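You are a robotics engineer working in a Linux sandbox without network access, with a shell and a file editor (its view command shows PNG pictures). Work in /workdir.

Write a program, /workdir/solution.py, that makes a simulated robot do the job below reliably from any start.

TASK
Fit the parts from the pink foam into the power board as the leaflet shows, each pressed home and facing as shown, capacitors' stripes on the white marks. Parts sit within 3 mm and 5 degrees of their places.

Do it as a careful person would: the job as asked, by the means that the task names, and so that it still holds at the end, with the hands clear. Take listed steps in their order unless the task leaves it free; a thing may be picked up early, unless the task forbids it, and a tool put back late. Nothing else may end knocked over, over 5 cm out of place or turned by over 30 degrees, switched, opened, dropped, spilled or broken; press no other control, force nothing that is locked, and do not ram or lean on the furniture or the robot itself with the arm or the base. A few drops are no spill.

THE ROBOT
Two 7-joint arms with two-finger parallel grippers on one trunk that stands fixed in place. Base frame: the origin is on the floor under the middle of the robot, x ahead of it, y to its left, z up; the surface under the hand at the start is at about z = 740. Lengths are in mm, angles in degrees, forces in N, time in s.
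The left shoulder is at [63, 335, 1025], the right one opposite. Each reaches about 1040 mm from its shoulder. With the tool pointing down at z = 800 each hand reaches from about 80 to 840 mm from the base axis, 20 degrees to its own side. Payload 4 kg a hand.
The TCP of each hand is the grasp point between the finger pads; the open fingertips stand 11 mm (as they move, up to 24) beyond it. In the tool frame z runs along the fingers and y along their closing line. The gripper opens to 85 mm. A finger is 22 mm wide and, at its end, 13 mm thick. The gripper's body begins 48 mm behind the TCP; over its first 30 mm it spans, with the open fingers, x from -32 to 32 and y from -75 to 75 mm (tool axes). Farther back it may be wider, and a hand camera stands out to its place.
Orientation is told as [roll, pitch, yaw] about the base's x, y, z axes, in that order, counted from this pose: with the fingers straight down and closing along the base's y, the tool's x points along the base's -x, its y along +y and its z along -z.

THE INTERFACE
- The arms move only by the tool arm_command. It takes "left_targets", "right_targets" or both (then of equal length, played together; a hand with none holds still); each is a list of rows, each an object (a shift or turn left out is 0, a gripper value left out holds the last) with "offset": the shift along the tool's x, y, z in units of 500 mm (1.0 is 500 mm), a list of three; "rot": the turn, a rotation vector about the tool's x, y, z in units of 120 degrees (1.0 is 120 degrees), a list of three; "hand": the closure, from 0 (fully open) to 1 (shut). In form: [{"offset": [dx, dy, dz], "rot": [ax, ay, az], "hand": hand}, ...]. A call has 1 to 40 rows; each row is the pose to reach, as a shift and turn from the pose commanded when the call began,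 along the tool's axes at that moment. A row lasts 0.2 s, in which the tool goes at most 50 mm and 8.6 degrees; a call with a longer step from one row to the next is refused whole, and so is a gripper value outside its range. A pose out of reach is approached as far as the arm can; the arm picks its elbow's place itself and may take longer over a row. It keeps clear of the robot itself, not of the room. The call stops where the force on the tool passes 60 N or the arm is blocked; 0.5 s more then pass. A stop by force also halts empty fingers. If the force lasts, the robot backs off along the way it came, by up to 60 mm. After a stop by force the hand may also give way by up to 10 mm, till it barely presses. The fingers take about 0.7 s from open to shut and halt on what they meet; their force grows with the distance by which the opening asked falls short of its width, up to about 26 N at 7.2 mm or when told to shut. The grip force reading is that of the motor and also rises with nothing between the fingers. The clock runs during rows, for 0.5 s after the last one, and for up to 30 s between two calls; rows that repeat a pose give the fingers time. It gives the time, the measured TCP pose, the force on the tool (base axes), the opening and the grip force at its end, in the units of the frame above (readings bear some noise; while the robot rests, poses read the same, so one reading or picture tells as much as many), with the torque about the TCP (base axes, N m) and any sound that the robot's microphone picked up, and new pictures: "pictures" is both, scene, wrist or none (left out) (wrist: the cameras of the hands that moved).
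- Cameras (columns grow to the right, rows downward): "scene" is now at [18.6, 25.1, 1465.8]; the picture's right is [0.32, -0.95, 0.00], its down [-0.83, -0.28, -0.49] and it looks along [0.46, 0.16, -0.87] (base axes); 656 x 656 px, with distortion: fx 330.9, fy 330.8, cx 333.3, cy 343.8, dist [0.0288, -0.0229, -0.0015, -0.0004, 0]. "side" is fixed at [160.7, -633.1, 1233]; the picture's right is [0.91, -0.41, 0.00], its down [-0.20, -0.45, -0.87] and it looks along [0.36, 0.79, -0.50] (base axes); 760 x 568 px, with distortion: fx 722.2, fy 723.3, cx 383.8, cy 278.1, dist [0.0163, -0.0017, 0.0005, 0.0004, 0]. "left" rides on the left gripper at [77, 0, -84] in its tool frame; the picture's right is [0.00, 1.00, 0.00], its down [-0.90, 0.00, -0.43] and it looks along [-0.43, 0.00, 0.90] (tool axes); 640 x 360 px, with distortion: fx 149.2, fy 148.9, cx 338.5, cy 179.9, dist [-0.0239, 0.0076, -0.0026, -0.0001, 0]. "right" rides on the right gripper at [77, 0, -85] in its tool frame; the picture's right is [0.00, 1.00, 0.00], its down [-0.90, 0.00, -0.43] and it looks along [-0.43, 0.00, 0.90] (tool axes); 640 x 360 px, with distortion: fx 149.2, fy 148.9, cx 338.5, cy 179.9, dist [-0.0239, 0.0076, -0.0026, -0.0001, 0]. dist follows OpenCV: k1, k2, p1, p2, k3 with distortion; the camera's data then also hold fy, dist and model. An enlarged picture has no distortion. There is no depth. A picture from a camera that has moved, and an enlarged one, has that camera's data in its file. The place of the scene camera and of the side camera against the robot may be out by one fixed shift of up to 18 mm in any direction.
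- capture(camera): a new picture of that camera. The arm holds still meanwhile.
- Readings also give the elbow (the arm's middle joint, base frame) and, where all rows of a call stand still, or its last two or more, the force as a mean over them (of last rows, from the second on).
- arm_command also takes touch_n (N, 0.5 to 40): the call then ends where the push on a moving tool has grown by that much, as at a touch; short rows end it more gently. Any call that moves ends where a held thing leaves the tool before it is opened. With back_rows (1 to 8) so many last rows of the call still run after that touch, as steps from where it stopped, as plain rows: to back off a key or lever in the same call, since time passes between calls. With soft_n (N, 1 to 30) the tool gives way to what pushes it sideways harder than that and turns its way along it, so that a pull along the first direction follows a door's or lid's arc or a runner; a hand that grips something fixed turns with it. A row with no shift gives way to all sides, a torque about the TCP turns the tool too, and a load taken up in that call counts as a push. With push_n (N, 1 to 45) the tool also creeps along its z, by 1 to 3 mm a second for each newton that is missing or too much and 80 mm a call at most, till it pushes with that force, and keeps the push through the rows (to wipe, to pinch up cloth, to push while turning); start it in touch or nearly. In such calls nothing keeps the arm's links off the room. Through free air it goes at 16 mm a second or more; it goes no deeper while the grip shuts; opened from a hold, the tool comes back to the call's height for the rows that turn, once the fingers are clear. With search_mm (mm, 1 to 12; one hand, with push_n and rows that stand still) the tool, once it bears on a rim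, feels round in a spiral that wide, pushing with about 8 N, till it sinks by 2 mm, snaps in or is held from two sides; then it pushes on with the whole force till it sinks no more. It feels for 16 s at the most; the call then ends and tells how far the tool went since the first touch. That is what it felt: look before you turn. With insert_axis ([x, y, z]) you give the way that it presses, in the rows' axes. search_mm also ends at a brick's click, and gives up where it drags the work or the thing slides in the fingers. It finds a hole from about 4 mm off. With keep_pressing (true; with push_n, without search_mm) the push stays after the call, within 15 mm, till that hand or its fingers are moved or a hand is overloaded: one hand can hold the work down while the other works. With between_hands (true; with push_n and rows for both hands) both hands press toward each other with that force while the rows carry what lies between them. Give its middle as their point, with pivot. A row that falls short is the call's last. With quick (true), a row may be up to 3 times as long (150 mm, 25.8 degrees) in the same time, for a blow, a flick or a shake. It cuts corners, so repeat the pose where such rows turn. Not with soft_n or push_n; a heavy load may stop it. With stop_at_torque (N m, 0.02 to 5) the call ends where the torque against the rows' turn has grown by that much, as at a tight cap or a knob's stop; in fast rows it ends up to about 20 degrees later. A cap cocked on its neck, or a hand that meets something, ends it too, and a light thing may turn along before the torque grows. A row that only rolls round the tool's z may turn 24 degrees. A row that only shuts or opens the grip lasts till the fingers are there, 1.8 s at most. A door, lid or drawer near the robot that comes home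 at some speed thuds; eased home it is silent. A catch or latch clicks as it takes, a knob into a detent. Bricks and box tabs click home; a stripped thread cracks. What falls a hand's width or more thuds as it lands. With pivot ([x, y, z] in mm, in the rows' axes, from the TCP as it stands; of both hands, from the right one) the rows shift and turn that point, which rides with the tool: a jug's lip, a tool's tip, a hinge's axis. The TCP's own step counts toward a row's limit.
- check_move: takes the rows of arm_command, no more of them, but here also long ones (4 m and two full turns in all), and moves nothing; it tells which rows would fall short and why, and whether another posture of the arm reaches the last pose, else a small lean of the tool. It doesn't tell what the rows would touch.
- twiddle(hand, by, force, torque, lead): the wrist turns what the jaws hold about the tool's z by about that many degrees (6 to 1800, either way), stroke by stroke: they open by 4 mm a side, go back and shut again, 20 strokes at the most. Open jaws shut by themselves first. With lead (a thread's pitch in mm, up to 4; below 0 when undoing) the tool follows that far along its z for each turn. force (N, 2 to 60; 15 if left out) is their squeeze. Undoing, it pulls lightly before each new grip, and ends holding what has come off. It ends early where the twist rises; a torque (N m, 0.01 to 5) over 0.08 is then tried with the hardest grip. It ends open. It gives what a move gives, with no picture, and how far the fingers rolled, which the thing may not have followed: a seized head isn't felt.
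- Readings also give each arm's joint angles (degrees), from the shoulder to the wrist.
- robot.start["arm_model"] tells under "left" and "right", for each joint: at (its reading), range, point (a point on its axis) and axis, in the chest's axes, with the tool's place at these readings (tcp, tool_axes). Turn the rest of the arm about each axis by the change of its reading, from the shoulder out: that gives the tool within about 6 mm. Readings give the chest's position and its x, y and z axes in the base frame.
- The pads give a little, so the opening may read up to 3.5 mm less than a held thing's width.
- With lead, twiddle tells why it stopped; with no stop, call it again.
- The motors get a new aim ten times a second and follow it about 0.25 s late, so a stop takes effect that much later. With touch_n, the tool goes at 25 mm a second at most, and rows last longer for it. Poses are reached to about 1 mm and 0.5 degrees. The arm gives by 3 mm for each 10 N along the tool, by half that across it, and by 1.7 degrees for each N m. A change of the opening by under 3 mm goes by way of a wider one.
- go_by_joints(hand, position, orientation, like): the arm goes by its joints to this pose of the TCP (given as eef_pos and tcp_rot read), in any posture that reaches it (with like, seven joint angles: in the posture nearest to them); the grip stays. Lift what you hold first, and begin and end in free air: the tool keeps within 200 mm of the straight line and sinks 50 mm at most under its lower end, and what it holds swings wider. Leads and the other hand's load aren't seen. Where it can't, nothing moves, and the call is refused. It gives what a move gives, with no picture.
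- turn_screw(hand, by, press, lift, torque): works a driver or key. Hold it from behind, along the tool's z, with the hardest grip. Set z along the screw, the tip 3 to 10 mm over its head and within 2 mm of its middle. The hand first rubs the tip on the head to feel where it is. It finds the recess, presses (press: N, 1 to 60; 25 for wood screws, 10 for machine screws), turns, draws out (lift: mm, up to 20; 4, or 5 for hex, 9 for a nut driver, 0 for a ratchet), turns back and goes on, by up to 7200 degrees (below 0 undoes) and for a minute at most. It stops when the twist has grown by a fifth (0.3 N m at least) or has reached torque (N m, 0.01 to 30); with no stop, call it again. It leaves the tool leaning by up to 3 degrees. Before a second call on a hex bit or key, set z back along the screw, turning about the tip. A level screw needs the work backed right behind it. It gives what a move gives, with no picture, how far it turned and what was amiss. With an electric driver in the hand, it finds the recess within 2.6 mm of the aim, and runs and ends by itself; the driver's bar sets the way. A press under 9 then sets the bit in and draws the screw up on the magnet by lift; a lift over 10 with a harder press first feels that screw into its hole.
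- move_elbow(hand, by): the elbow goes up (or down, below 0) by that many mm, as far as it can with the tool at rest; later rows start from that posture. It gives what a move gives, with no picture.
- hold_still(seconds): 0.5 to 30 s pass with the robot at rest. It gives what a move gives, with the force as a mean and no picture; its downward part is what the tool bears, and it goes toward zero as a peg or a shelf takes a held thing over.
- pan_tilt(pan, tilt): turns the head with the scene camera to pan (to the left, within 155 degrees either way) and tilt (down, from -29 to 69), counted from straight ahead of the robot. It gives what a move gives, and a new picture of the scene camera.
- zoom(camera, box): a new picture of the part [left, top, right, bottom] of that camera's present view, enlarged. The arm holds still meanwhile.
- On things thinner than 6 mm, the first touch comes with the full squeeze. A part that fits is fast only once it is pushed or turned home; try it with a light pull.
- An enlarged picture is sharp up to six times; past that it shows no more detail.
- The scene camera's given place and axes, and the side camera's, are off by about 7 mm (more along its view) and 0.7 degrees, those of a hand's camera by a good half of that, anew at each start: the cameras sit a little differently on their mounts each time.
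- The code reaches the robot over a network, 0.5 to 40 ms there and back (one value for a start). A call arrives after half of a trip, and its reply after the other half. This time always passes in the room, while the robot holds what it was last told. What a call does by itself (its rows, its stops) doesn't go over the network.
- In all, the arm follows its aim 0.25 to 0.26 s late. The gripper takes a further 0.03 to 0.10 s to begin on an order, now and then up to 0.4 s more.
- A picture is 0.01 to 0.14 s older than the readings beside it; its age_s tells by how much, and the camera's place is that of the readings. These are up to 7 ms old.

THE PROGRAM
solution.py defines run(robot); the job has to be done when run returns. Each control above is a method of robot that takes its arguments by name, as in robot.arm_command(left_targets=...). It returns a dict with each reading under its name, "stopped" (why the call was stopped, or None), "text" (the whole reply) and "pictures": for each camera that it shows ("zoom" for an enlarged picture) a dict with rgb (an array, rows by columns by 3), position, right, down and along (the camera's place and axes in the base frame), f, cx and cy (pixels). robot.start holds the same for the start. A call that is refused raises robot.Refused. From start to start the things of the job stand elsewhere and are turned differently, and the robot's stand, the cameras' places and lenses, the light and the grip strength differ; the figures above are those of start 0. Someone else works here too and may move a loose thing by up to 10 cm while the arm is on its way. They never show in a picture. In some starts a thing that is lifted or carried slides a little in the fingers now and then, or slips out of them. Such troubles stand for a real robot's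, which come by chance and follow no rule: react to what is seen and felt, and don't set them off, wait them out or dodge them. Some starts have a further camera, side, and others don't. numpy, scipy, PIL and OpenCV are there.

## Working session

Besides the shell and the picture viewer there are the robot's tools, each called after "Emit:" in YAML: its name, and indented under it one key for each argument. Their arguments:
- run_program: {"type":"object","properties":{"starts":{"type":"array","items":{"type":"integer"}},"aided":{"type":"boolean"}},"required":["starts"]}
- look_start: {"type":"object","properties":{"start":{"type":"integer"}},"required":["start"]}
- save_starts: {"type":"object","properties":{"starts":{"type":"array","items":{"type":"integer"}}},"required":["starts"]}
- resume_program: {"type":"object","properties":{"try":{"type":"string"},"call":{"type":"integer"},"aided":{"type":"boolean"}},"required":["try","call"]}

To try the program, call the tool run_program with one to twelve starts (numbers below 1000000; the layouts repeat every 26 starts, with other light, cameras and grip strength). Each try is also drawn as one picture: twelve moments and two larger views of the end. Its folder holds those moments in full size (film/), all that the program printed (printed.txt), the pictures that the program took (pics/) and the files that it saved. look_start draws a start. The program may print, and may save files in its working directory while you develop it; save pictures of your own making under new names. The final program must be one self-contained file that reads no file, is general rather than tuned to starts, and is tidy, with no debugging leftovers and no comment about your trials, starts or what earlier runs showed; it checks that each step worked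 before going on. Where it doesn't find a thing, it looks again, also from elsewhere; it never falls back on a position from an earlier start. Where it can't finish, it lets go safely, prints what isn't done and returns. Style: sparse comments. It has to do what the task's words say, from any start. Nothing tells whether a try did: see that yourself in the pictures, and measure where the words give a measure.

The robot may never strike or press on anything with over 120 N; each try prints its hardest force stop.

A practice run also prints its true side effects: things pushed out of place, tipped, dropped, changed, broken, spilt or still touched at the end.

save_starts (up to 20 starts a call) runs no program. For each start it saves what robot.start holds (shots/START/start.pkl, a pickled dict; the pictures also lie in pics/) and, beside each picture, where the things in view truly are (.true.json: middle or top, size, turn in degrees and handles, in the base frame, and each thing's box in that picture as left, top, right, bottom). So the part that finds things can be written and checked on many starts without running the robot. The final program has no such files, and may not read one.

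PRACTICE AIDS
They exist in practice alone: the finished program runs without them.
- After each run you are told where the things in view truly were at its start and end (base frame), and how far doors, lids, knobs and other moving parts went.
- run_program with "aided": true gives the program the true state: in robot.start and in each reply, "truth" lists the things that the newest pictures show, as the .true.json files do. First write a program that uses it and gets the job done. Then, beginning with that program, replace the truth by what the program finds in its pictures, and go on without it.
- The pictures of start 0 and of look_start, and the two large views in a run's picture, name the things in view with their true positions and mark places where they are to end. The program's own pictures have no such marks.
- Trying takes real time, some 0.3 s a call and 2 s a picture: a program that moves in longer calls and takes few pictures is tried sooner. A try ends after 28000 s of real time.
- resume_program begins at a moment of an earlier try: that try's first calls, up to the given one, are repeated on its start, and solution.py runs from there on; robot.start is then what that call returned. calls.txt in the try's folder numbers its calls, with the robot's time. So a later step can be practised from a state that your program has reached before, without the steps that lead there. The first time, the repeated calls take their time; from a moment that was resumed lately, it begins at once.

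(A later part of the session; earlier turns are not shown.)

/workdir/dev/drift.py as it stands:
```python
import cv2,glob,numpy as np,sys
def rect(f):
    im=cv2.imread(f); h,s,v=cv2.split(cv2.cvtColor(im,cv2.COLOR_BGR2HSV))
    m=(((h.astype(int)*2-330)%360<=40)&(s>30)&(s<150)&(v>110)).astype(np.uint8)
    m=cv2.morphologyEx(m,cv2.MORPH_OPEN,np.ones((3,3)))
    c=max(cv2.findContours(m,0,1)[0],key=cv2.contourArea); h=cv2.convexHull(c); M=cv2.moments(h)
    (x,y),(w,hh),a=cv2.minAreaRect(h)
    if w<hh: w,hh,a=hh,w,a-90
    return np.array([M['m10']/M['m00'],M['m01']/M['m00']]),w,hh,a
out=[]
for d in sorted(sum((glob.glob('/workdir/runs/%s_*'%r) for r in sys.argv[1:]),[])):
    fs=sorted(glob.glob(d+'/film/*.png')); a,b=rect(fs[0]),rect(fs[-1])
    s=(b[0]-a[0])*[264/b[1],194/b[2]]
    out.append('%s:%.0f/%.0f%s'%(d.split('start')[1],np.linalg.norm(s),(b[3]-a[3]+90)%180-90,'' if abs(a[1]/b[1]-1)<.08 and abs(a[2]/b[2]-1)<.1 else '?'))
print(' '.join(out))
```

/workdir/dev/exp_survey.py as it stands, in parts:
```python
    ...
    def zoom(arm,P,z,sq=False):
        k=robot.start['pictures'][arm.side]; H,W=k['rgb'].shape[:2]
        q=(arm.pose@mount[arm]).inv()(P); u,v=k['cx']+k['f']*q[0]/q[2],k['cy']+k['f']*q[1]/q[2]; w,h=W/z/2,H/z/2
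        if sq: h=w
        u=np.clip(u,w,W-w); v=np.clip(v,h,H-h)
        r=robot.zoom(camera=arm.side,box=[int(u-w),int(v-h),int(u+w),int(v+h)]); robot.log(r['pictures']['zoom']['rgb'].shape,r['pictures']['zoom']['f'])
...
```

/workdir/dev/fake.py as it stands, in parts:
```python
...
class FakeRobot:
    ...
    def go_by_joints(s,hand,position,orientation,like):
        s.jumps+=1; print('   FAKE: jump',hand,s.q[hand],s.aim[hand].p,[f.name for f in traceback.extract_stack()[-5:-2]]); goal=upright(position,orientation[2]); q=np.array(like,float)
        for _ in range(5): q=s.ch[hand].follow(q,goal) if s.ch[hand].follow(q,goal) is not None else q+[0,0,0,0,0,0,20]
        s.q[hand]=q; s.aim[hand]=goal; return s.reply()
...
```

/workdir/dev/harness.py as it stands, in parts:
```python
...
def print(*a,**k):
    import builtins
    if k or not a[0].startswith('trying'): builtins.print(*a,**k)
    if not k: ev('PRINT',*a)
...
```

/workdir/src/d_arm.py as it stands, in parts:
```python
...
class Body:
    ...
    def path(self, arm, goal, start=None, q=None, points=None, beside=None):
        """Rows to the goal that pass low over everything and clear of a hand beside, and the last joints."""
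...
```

```bash
cd /workdir && cp solution.py /tmp/solution_v3.py && rm -rf /tmp/src_v3 && cp -r src /tmp/src_v3 && cat dev/ends2.py && dev/py ends2.py '045_*' && python3 dev/drift.py 045; df -h /workdir | tail -1
```

```text
"""End boards of bare runs, from the program's last pictures."""
import sys,glob,json,os; import load; load.load(globals())
tiles=[]
for d in sorted(glob.glob('/workdir/runs/'+sys.argv[1]),key=lambda d:int(d.split('start')[-1])):
    fs=sorted(glob.glob(d+'/pics/*_zoom.png'),key=lambda f:int(os.path.basename(f).split('_')[0]))[-3:]
    views=[View(dict(json.load(open(f[:-3]+'json')),rgb=cv2.imread(f)[...,::-1].copy()),Lens()) for f in fs]
    found=find_face(views,printed_board if 0 else orange,770)
    im=np.zeros((375,500,3),np.uint8)
    if found:
        b,size=found
        if size[0]<size[1]: b=b@Pose(R=turn(Z,90))
        def flat(b):
            im=np.zeros((375,500,3),np.uint8)
            for v in views[::-1]:
                H=v.matrix@np.c_[np.r_[b.R[:,0]*.56,0],np.r_[-b.R[:,1]*.56,0],np.r_[b((-140,105,12)),1]]
                w=cv2.warpPerspective(v.rgb,H,(500,375),flags=cv2.INTER_CUBIC|cv2.WARP_INVERSE_MAP); m=cv2.erode((w.max(-1)>0).astype(np.uint8),np.ones((5,5)))>0; im[m]=w[m]
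            return im
        im=flat(b); c=hue_mask(im,180,205,150,90)
        if c[:187].sum()>c[187:].sum(): im=flat(b@Pose(R=turn(Z,180)))
    cv2.putText(im,d.split('start')[-1],(5,20),0,.7,(255,255,255),2); tiles.append(im)
while len(tiles)%4: tiles.append(tiles[0]*0)
cv2.imwrite('/workdir/pics/t.png',np.vstack([np.hstack(tiles[k:k+4]) for k in range(0,len(tiles),4)])[...,::-1])
300:1/1 301:1/-0 302:2/0 303:5/2 304:9/-1 305:1/-0 306:2/-1 307:1/0 308:21/-2 309:0/0 310:3/1 311:1/-0
/dev/vda        252G  8.1G   74G  10% /
```

View /workdir/pics/t.png

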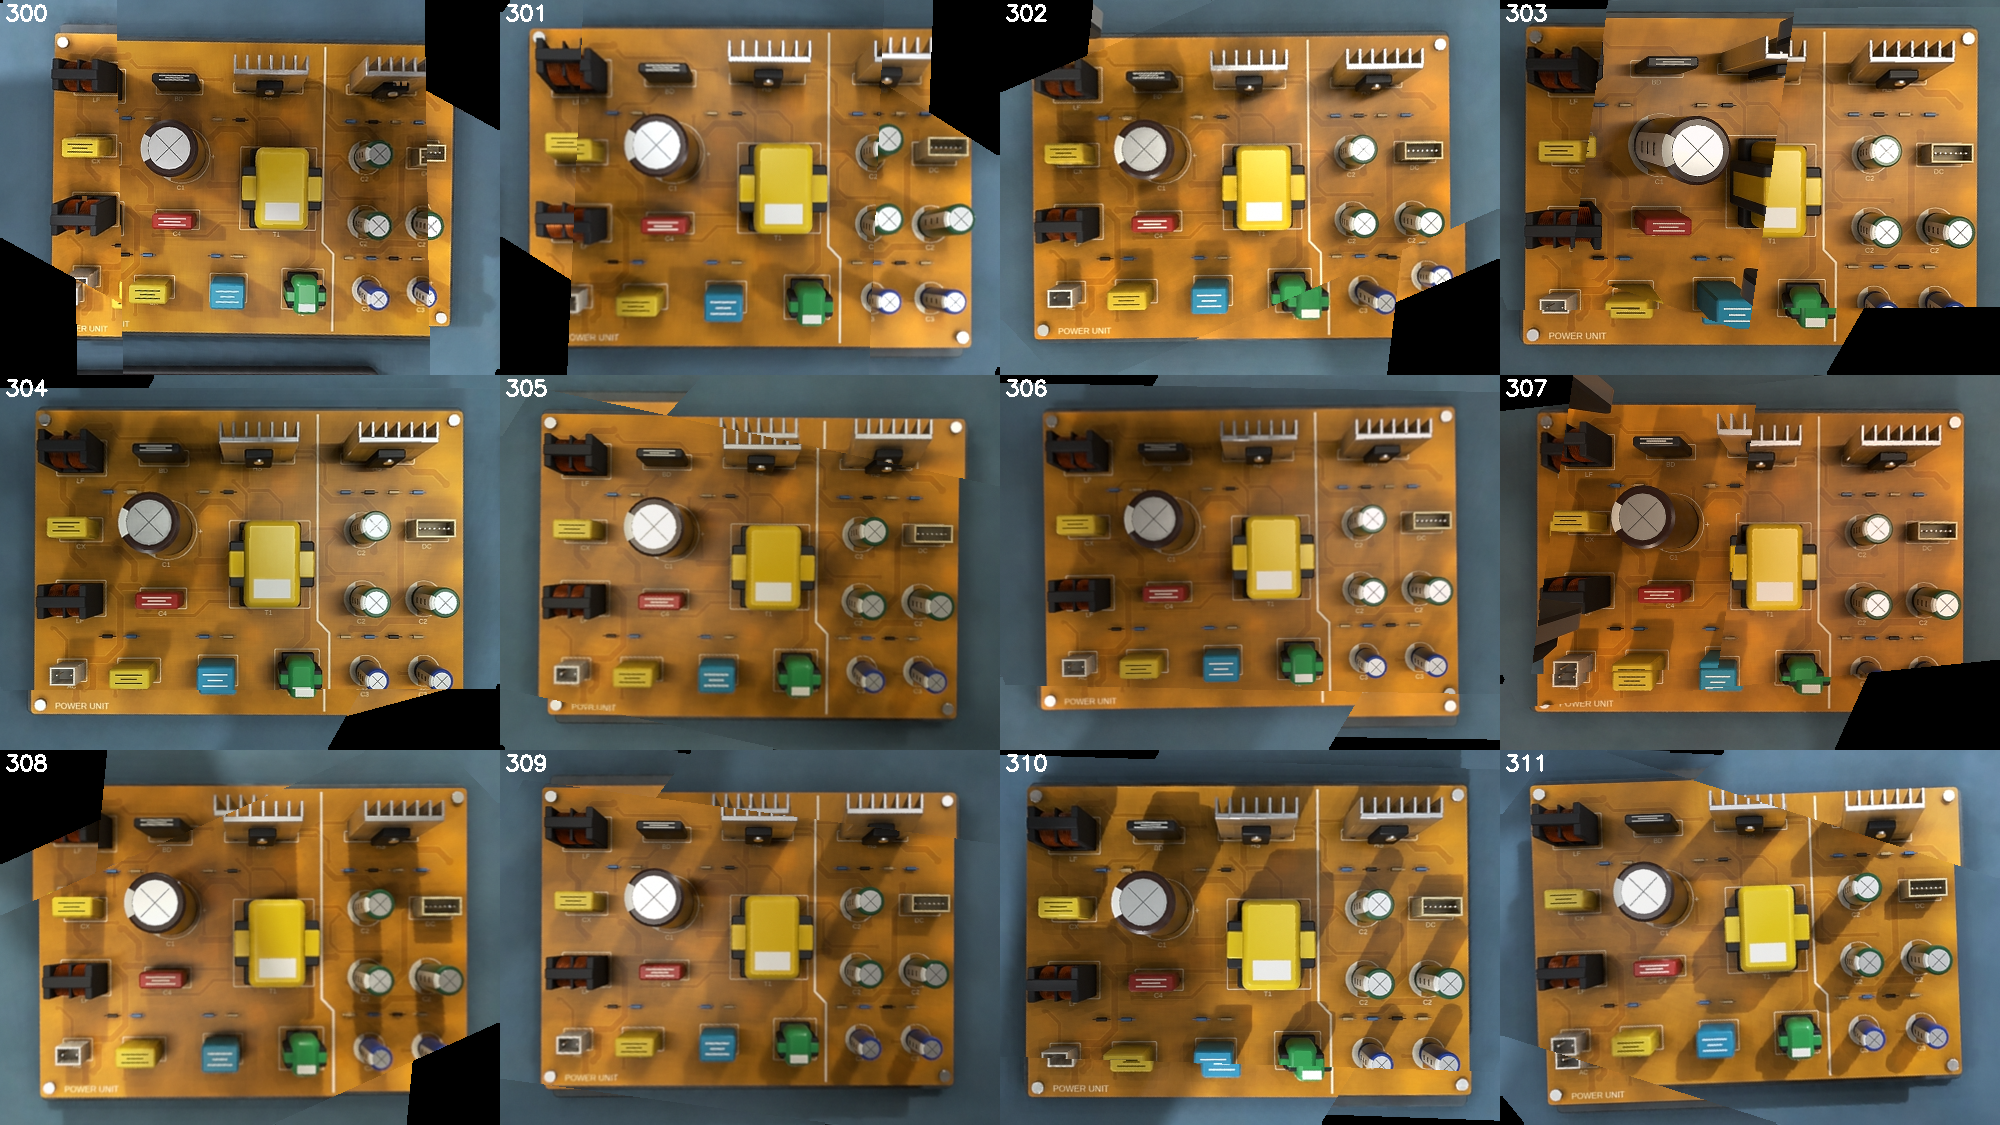

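```bash
cd /workdir; echo ...; sed -n 60,196p src/b_z_models.py; ls pics | head -50
```

```text
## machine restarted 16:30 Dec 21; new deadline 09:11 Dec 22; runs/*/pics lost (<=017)
...
def can(width, height, paint):
    r = width / 2
    stripe = [(r + 0.1, 0.12 * height), (r + 0.1, height - 0.8), (r - 0.7, height + 0.1), (0.78 * r, height + 0.1)]
    return [lathe([(r - 0.6, 0), (r, 0.8), (r, height - 0.9), (r - 0.8, height)], paint),
            lathe([(0.76 * r, height - 1), (0.76 * r, height + 0.15)], 'metal'),
            lathe(stripe, 'white', angles=np.linspace(151, 209, 5))]


def choke():
    coil = lathe([(8.6, -9.5), (8.6, 9.5)], 'copper', Pose((0, 0, 12.6), turn(Y, 90)), np.arange(0, 360, 20))
    ends = [block((s * 9, s * 13), 18, (3, 23.5), 'black') for s in (-1, 1)]
    return ends + [block(26, 18, (0, 4.3), 'black'), block(26, 6.8, (21, 25), 'black'),
                   block(1.4, 17.8, (3, 21.7), 'black'), coil]


def transformer(width, depth, height, paint):
    return [block(0.645 * width, 0.91 * depth, (2, height), paint, 1.6 + width / 36),
            block(0.74 * width, depth, (0, 3.6 + width / 36), 'black'),
            block(width - 0.4, 0.5 * depth, (0, 0.885 * height), 'black', 0.7),
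            block(width, 0.26 * depth, (0.13 * height, 0.885 * height + 0.3), paint),
            block(0.44 * width, (-0.38 * depth, -0.165 * depth), (height - 1, height + 0.15), 'white')]


def transformer_bulk(width, depth, height):
    return [block(0.72 * width, depth, (0, height)), block(width, 0.5 * depth, (0, 0.885 * height))]


def heat_sink():
    fins = [block((x - 0.55, x + 0.55), (1, 9.3), (0, 33), 'metal') for x in np.linspace(-19.3, 19.3, 7)]
    screw = lathe([(2.3, 5.5), (2.3, 7.2)], 'metal', Pose((0, 0, 17.6), turn(X, 90)), np.arange(0, 360, 45))
    return [block(39.7, (-1, 1.6), (0, 33), 'metal'), block(15, (-6, -1), (2, 22.5), 'black'), screw] + fins


def skin(solids, step):
    """Points spread over the outside of some solids."""
    points = []
    for solid in solids:
        low, high = solid.corners.min(0), solid.corners.max(0)
        ticks = [np.linspace(a, b, int((b - a) / step) + 2) for a, b in zip(low, high)]
        lattice = np.stack(np.meshgrid(*ticks), -1).reshape(-1, 3)
        out = lattice @ solid.planes[:, :3].T + solid.planes[:, 3]
        lattice -= out.max(1, keepdims=True) * solid.planes[out.argmax(1), :3]
        points.append(lattice[(np.abs(out.max(1)) < 0.5 * step) & (solid.distance(lattice) < 0.3)])
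    points = np.vstack(points)
    return points[np.min([solid.distance(points) for solid in solids], 0) > -0.2]


class Kind:
    """A sort of part. Its frame is that of the board, with the origin under its body when it is home.

    The body is what the cameras see; the bulk, where it differs, is what the fingers meet. The lip is how
    much of its top the giving hand leaves to the taking one.
    """

    def __init__(self, name, body, pins, faces=False, rolls=False, bulk=None, lip=None):
        self.name, self.faces, self.rolls = name, faces, rolls
        self.pins = np.array([(-pins / 2, 0), (pins / 2, 0)] if np.isscalar(pins) else pins, float)
        legs = [lathe([(0.15, -PIN), (0.65, 1.3 - PIN), (0.65, 0.5)], 'metal', Pose((*pin, 0)), np.arange(0, 360, 60))
                for pin in self.pins]
        self.solids, self.marks = body + legs, [solid for solid in body if np.ptp(solid.corners[:, 2]) < 0.7]
        corners = np.vstack([solid.corners for solid in body])
        self.low, self.high = corners.min(0), corners.max(0)
        self.height = round(self.high[2])
        self.lip = lip or np.clip(0.4 * self.height, 5.5, 9) + 1.5
        self.hull = Solid(np.vstack([solid.corners for solid in self.solids]))
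        self.middle = (self.low + self.high) / 2
        self.radius = np.linalg.norm(self.hull.corners - self.middle, axis=1).max()
        self.paints = list(dict.fromkeys(solid.paint for solid in self.solids))
        self.skin = skin((bulk or body) + legs, 1.4)
        self.weight = 1.6e-5 * np.prod(self.high - self.low)
        self.stencils = None


KINDS = {
    'AC': Kind('mains connector', socket(14, 'white'), 8),
    'DC': Kind('output connector', socket(22, 'beige'), 16),
    'C4': Kind('film capacitor', printed_box(24, 9, 17, 'red', 'white'), 20),
    'CX': Kind('mains capacitor', printed_box(22, 11, 18, 'yellow', 'yellow'), 15),
    'BD': Kind('rectifier', printed_box(26, 6, 20, 'black', 'white'), 18),
    'RY': Kind('relay', printed_box(20, 15, 20, 'cyan', 'white'), 12),
    'C2': Kind('green capacitor', can(16, 25, 'green'), 7.5, faces=True, rolls=True),
    'C3': Kind('blue capacitor', can(13, 21, 'blue'), 5, faces=True, rolls=True),
    'LF': Kind('line choke', choke(), 18, bulk=[block(26, 18, (0, 25))]),
    'T1': Kind('main transformer', transformer(44, 48, 32, 'yellow'), [(-12, -20), (12, -20), (0, 20)], faces=True,
               bulk=transformer_bulk(44, 48, 32)),
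    'T2': Kind('standby transformer', transformer(23, 22, 20, 'lime'), 13, faces=True,
               bulk=transformer_bulk(23, 22, 20)),
    'HS': Kind('heat sink', heat_sink(), 30, faces=True, lip=8,
               bulk=[block(40, (-1, 9.3), (0, 33)), block(15, (-6, 0), (2, 22.5))]),
    'C1': Kind('bulk capacitor', can(29.7, 40, 'brown'), 10, faces=True, rolls=True),
}

# The places on the board, in the order of the leaflet's steps.
STEPS = [
    [('AC', -103, -62), ('DC', 104, 20)],
    [('C4', -50, -20), ('CX', -64, -62), ('CX', -98, 20)],
    [('BD', -50, 62), ('RY', -18, -62)],
    [('C3', 68, -62), ('C3', 102, -62), ('C2', 66, -20), ('C2', 102, -20), ('C2', 66, 20)],
    [('LF', -98, -20), ('LF', -98, 62)],
    [('T2', 28, -62), ('T1', 12, 0)],
    [('HS', 5, 62), ('HS', 75, 62)],
    [('C1', -48, 20)],
]


def fingertip(opening):
    """How far the fingers reach beyond the TCP."""
    return np.sqrt(57.5 ** 2 - (opening / 2 - 5.5) ** 2) - 33


def hand_boxes(opening, width=None):
    """The spans in x, y and z of the pieces of a hand, while it closes from the opening to the width."""
    width = opening if width is None else width
    inner, outer, tip = width / 2, opening / 2, fingertip(width)
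    finger = [(11, inner, outer + 7.5, tip - 38, tip), (8, outer + 7, outer + 13.5, tip - 40, tip - 5),
              (14, inner + 2, outer + 18, tip - 50, tip - 36), (20, 0, outer + 35, -80, tip - 45)]
    boxes = [((-x, x), sorted((s * a, s * b)), (back, front)) for x, a, b, back, front in finger for s in (-1, 1)]
    boxes += [((-38, 38), (-42, 42), (-140, -48)), ((30, 98), (-14, 14), (-130, -72)),
              ((-58, -30), (-25, 25), (-120, -75)), ((-45, 82), (-48, 48), (-170, -138)),
              ((-50, 50), (-50, 50), (-330, -170))]
    return np.array(boxes, float)


def hand_solids(opening):
    """What a hand hides from a camera."""
    boxes = hand_boxes(opening)[:9]
    boxes[6, 1, 1], boxes[7, 1, 0], boxes[8, 0] = -opening / 2 - 2, opening / 2 + 2, (-32, 32)
    return [block(*box) for box in boxes]


def hand_points(opening, boxes=np.s_[:], step=9):
    points = []
    for box in hand_boxes(opening)[boxes]:
        ticks = [np.linspace(a, b, int((b - a) / (step if box[2, 1] > -100 else 3 * step)) + 2) for a, b in box]
        lattice = np.stack(np.meshgrid(*ticks), -1).reshape(-1, 3)
        points.append(lattice[(lattice[..., None] == box).any((1, 2))])
    return np.vstack(points)
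a.png
b.png
c.png
mC1.png
mHS.png
mLF.png
mT1.png
mT2.png
s1.png
s10.png
s13.png
s15.png
s16.png
s19.png
s2.png
s20.png
s21.png
s22.png
s24.png
s9.png
sheet.png
side0.png
side1.png
sv0.jpg
sv11.jpg
sv12.jpg
sv13.jpg
sv14.jpg
sv17.jpg
sv18.jpg
sv21.jpg
sv23.jpg
sv25.jpg
sv5.jpg
sv9.jpg
t.png
t11.png
t14.png
t51.png
tmp.png
```

View /workdir/start0/pics/000_scene.png

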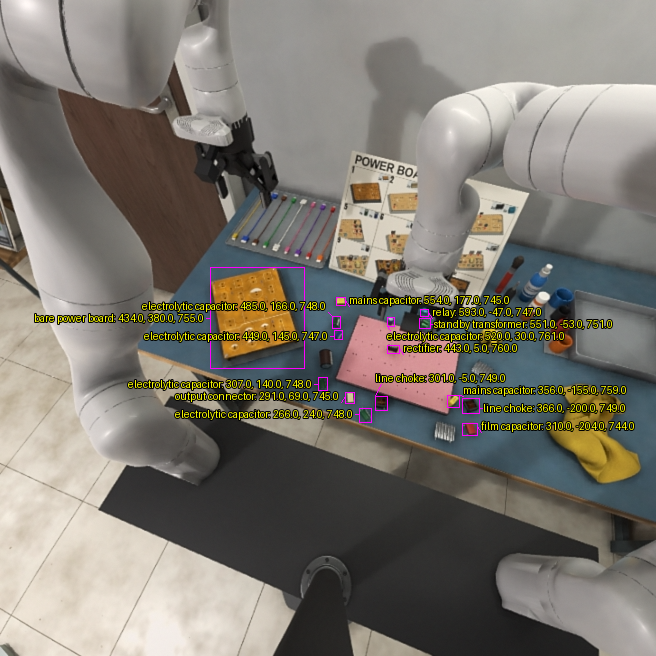

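```bash
cd /workdir && ls runs | head -30; ls runs/00*/ | head -30; ls data | head
```

```text
003_start1
004_start1
005_start1
005_start27
005_start53
006_start1
007_start1
008_start27
008_start53
009_start1
010_start27
011_start1
011_start9
012_start1
012_start10
012_start13
012_start15
012_start16
012_start19
012_start2
012_start20
012_start21
012_start22
012_start24
012_start9
013_start1
013_start10
013_start20
014_start10
014_start2
runs/003_start1/:
pics

runs/004_start1/:
pics

runs/005_start1/:

runs/005_start27/:

runs/005_start53/:

runs/006_start1/:
calls.txt
film.png
log.txt
printed.txt
recs.pkl
solution.py

runs/007_start1/:
calls.txt
film.png
log.txt
printed.txt
recs.pkl
solution.py

runs/008_start27/:
calls.txt
sv0.pkl
sv11.pkl
sv12.pkl
sv13.pkl
sv14.pkl
sv17.pkl
sv18.pkl
sv21.pkl
sv23.pkl
sv25.pkl
```

```bash
cd /workdir && cat > solution.py <<'E'
import cv2, numpy as np
def run(robot):
    robot.go_by_joints(hand='right', position=[560, 0, 930], orientation=[0, -40, 0], like=[30, 25, 0, 90, 0, 65, 130])
    p = robot.capture(camera='right')['pictures']['right']
    cv2.imwrite('wide.png', p['rgb'][..., ::-1])
    rows = []
    for top in (100, 160, 220):
        rows.append(np.hstack([robot.zoom(camera='right', box=[left, top, left + 107, top + 60])['pictures']['zoom']['rgb'] for left in (180, 287, 394)]))
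    cv2.imwrite('leaf.png', np.vstack(rows)[..., ::-1])
E
```

```text
(no output)
```

Emit:
run_program:
  starts: [0]

```text
start 0: the program ran to its end; ended at 3 s after 11 calls; force stops 0; side effects: none; picture: runs/046_start0/film.png
truly, at the start (base frame, mm): bare power board middle [434.0, 380.0, 755.0], turned -143.0 degrees; mains connector middle [585.0, 54.0, 745.0], turned -49.0 degrees; output connector middle [291.0, 69.0, 745.0], turned -157.0 degrees; mains capacitor middle [356.0, -155.0, 759.0], turned -28.0 degrees; mains capacitor middle [554.0, 177.0, 745.0], turned -67.0 degrees; film capacitor middle [310.0, -204.0, 744.0], turned 28.0 degrees; relay middle [593.0, -47.0, 747.0], turned -101.0 degrees; rectifier middle [443.0, 5.0, 760.0], turned -90.0 degrees; electrolytic capacitor middle [520.0, 30.0, 761.0], turned -90.0 degrees; electrolytic capacitor middle [449.0, 145.0, 747.0], turned 79.0 degrees; electrolytic capacitor middle [266.0, 24.0, 748.0], turned 142.0 degrees; electrolytic capacitor middle [307.0, 140.0, 748.0], turned 120.0 degrees; electrolytic capacitor middle [485.0, 166.0, 748.0], turned 96.0 degrees; line choke middle [301.0, -5.0, 749.0], turned -80.0 degrees; line choke middle [366.0, -200.0, 749.0], turned 36.0 degrees; standby transformer middle [551.0, -53.0, 751.0], turned 56.0 degrees
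truly, at the end (base frame, mm): bare power board middle [434.0, 380.0, 755.0], turned -143.0 degrees; mains connector middle [585.0, 54.0, 745.0], turned -49.0 degrees; output connector middle [291.0, 69.0, 745.0], turned -157.0 degrees; mains capacitor middle [356.0, -155.0, 759.0], turned -28.0 degrees; mains capacitor middle [554.0, 177.0, 745.0], turned -67.0 degrees; film capacitor middle [310.0, -204.0, 744.0], turned 28.0 degrees; relay middle [593.0, -47.0, 747.0], turned -101.0 degrees; rectifier middle [443.0, 5.0, 760.0], turned -90.0 degrees; electrolytic capacitor middle [520.0, 30.0, 761.0], turned -90.0 degrees; electrolytic capacitor middle [449.0, 145.0, 747.0], turned 79.0 degrees; electrolytic capacitor middle [266.0, 24.0, 748.0], turned 142.0 degrees; electrolytic capacitor middle [307.0, 140.0, 748.0], turned 120.0 degrees; electrolytic capacitor middle [485.0, 166.0, 748.0], turned 96.0 degrees; line choke middle [301.0, -5.0, 749.0], turned -80.0 degrees; line choke middle [366.0, -200.0, 749.0], turned 36.0 degrees; standby transformer middle [551.0, -53.0, 751.0], turned 56.0 degrees
```

```bash
cd /workdir && cp /tmp/solution_v3.py solution.py
```

```text
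(no output)
```

View /workdir/runs/046_start0/leaf.png

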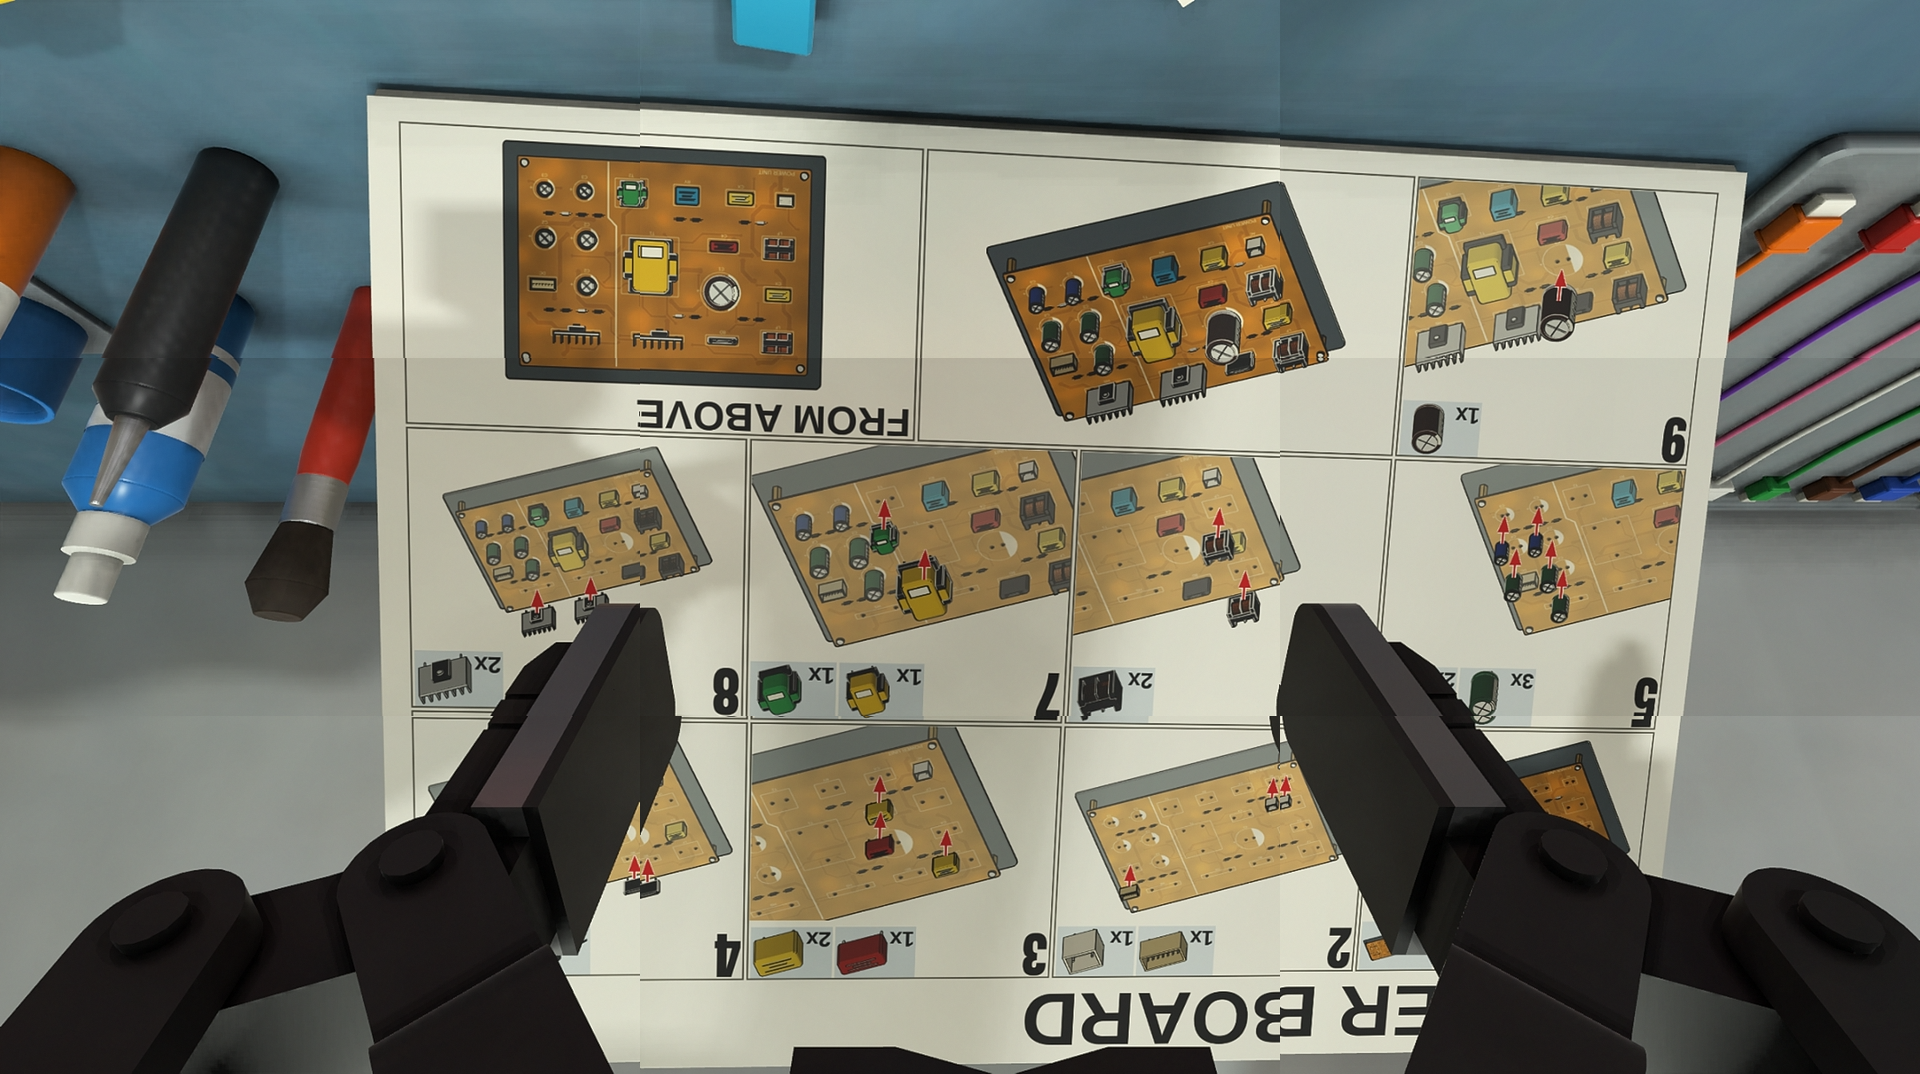

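```bash
cd /workdir && python3 - <<'E'
import cv2,numpy as np,glob,os
im=cv2.imread('runs/046_start0/leaf.png')
a=cv2.resize(im[135:395,495:835][::-1,::-1],None,fx=3,fy=3,interpolation=cv2.INTER_CUBIC)
b=cv2.resize(im[920:985,745:1220][::-1,::-1],None,fx=2.147,fy=2.147,interpolation=cv2.INTER_CUBIC)[:,:1020]
fs=sorted(glob.glob('runs/045_start306/pics/*_zoom.png'),key=lambda f:int(os.path.basename(f).split('_')[0]))
# in-hand views of the first two parts
print(len(fs))
t=cv2.imread('pics/t.png')[375:750,1000:1500]
t=cv2.resize(t,(1040,780),interpolation=cv2.INTER_CUBIC)
top=np.hstack([a,t]); bot=np.zeros((b.shape[0],top.shape[1],3),np.uint8); bot[:,:b.shape[1]]=b
cv2.imwrite('pics/a.png',np.vstack([top,bot]))
E
sed -n 40,58p src/b_z_models.py
```

```text
278
    a = np.radians(angles)
    return Solid(pose(np.vstack([np.c_[r * np.cos(a), r * np.sin(a), 0 * a + z] for r, z in profile])), paint)


def plain_box(width, depth, height, paint, bevel):
    return [block(width, depth, (0, height), paint, bevel)]


def printed_box(width, depth, height, paint, ink):
    lines = [block(width * share, (y - depth / 20, y + depth / 20), (height - 0.5, height + 0.1), ink)
             for share, y in ((0.7, -0.22 * depth), (0.42, 0), (0.7, 0.22 * depth))]
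    return plain_box(width, depth, height, paint, 0.9) + lines


def socket(width, paint):
    walls = [block(width, (s * 4.2, s * 5), (2, 13), paint) for s in (-1, 1)]
    ends = [block((s * (width / 2 - 0.8), s * width / 2), 10, (2, 13), paint) for s in (-1, 1)]
    return [block(width, 10, (0, 2), paint), block(width - 1.6, 8.4, (2, 8), 'black')] + walls + ends
```

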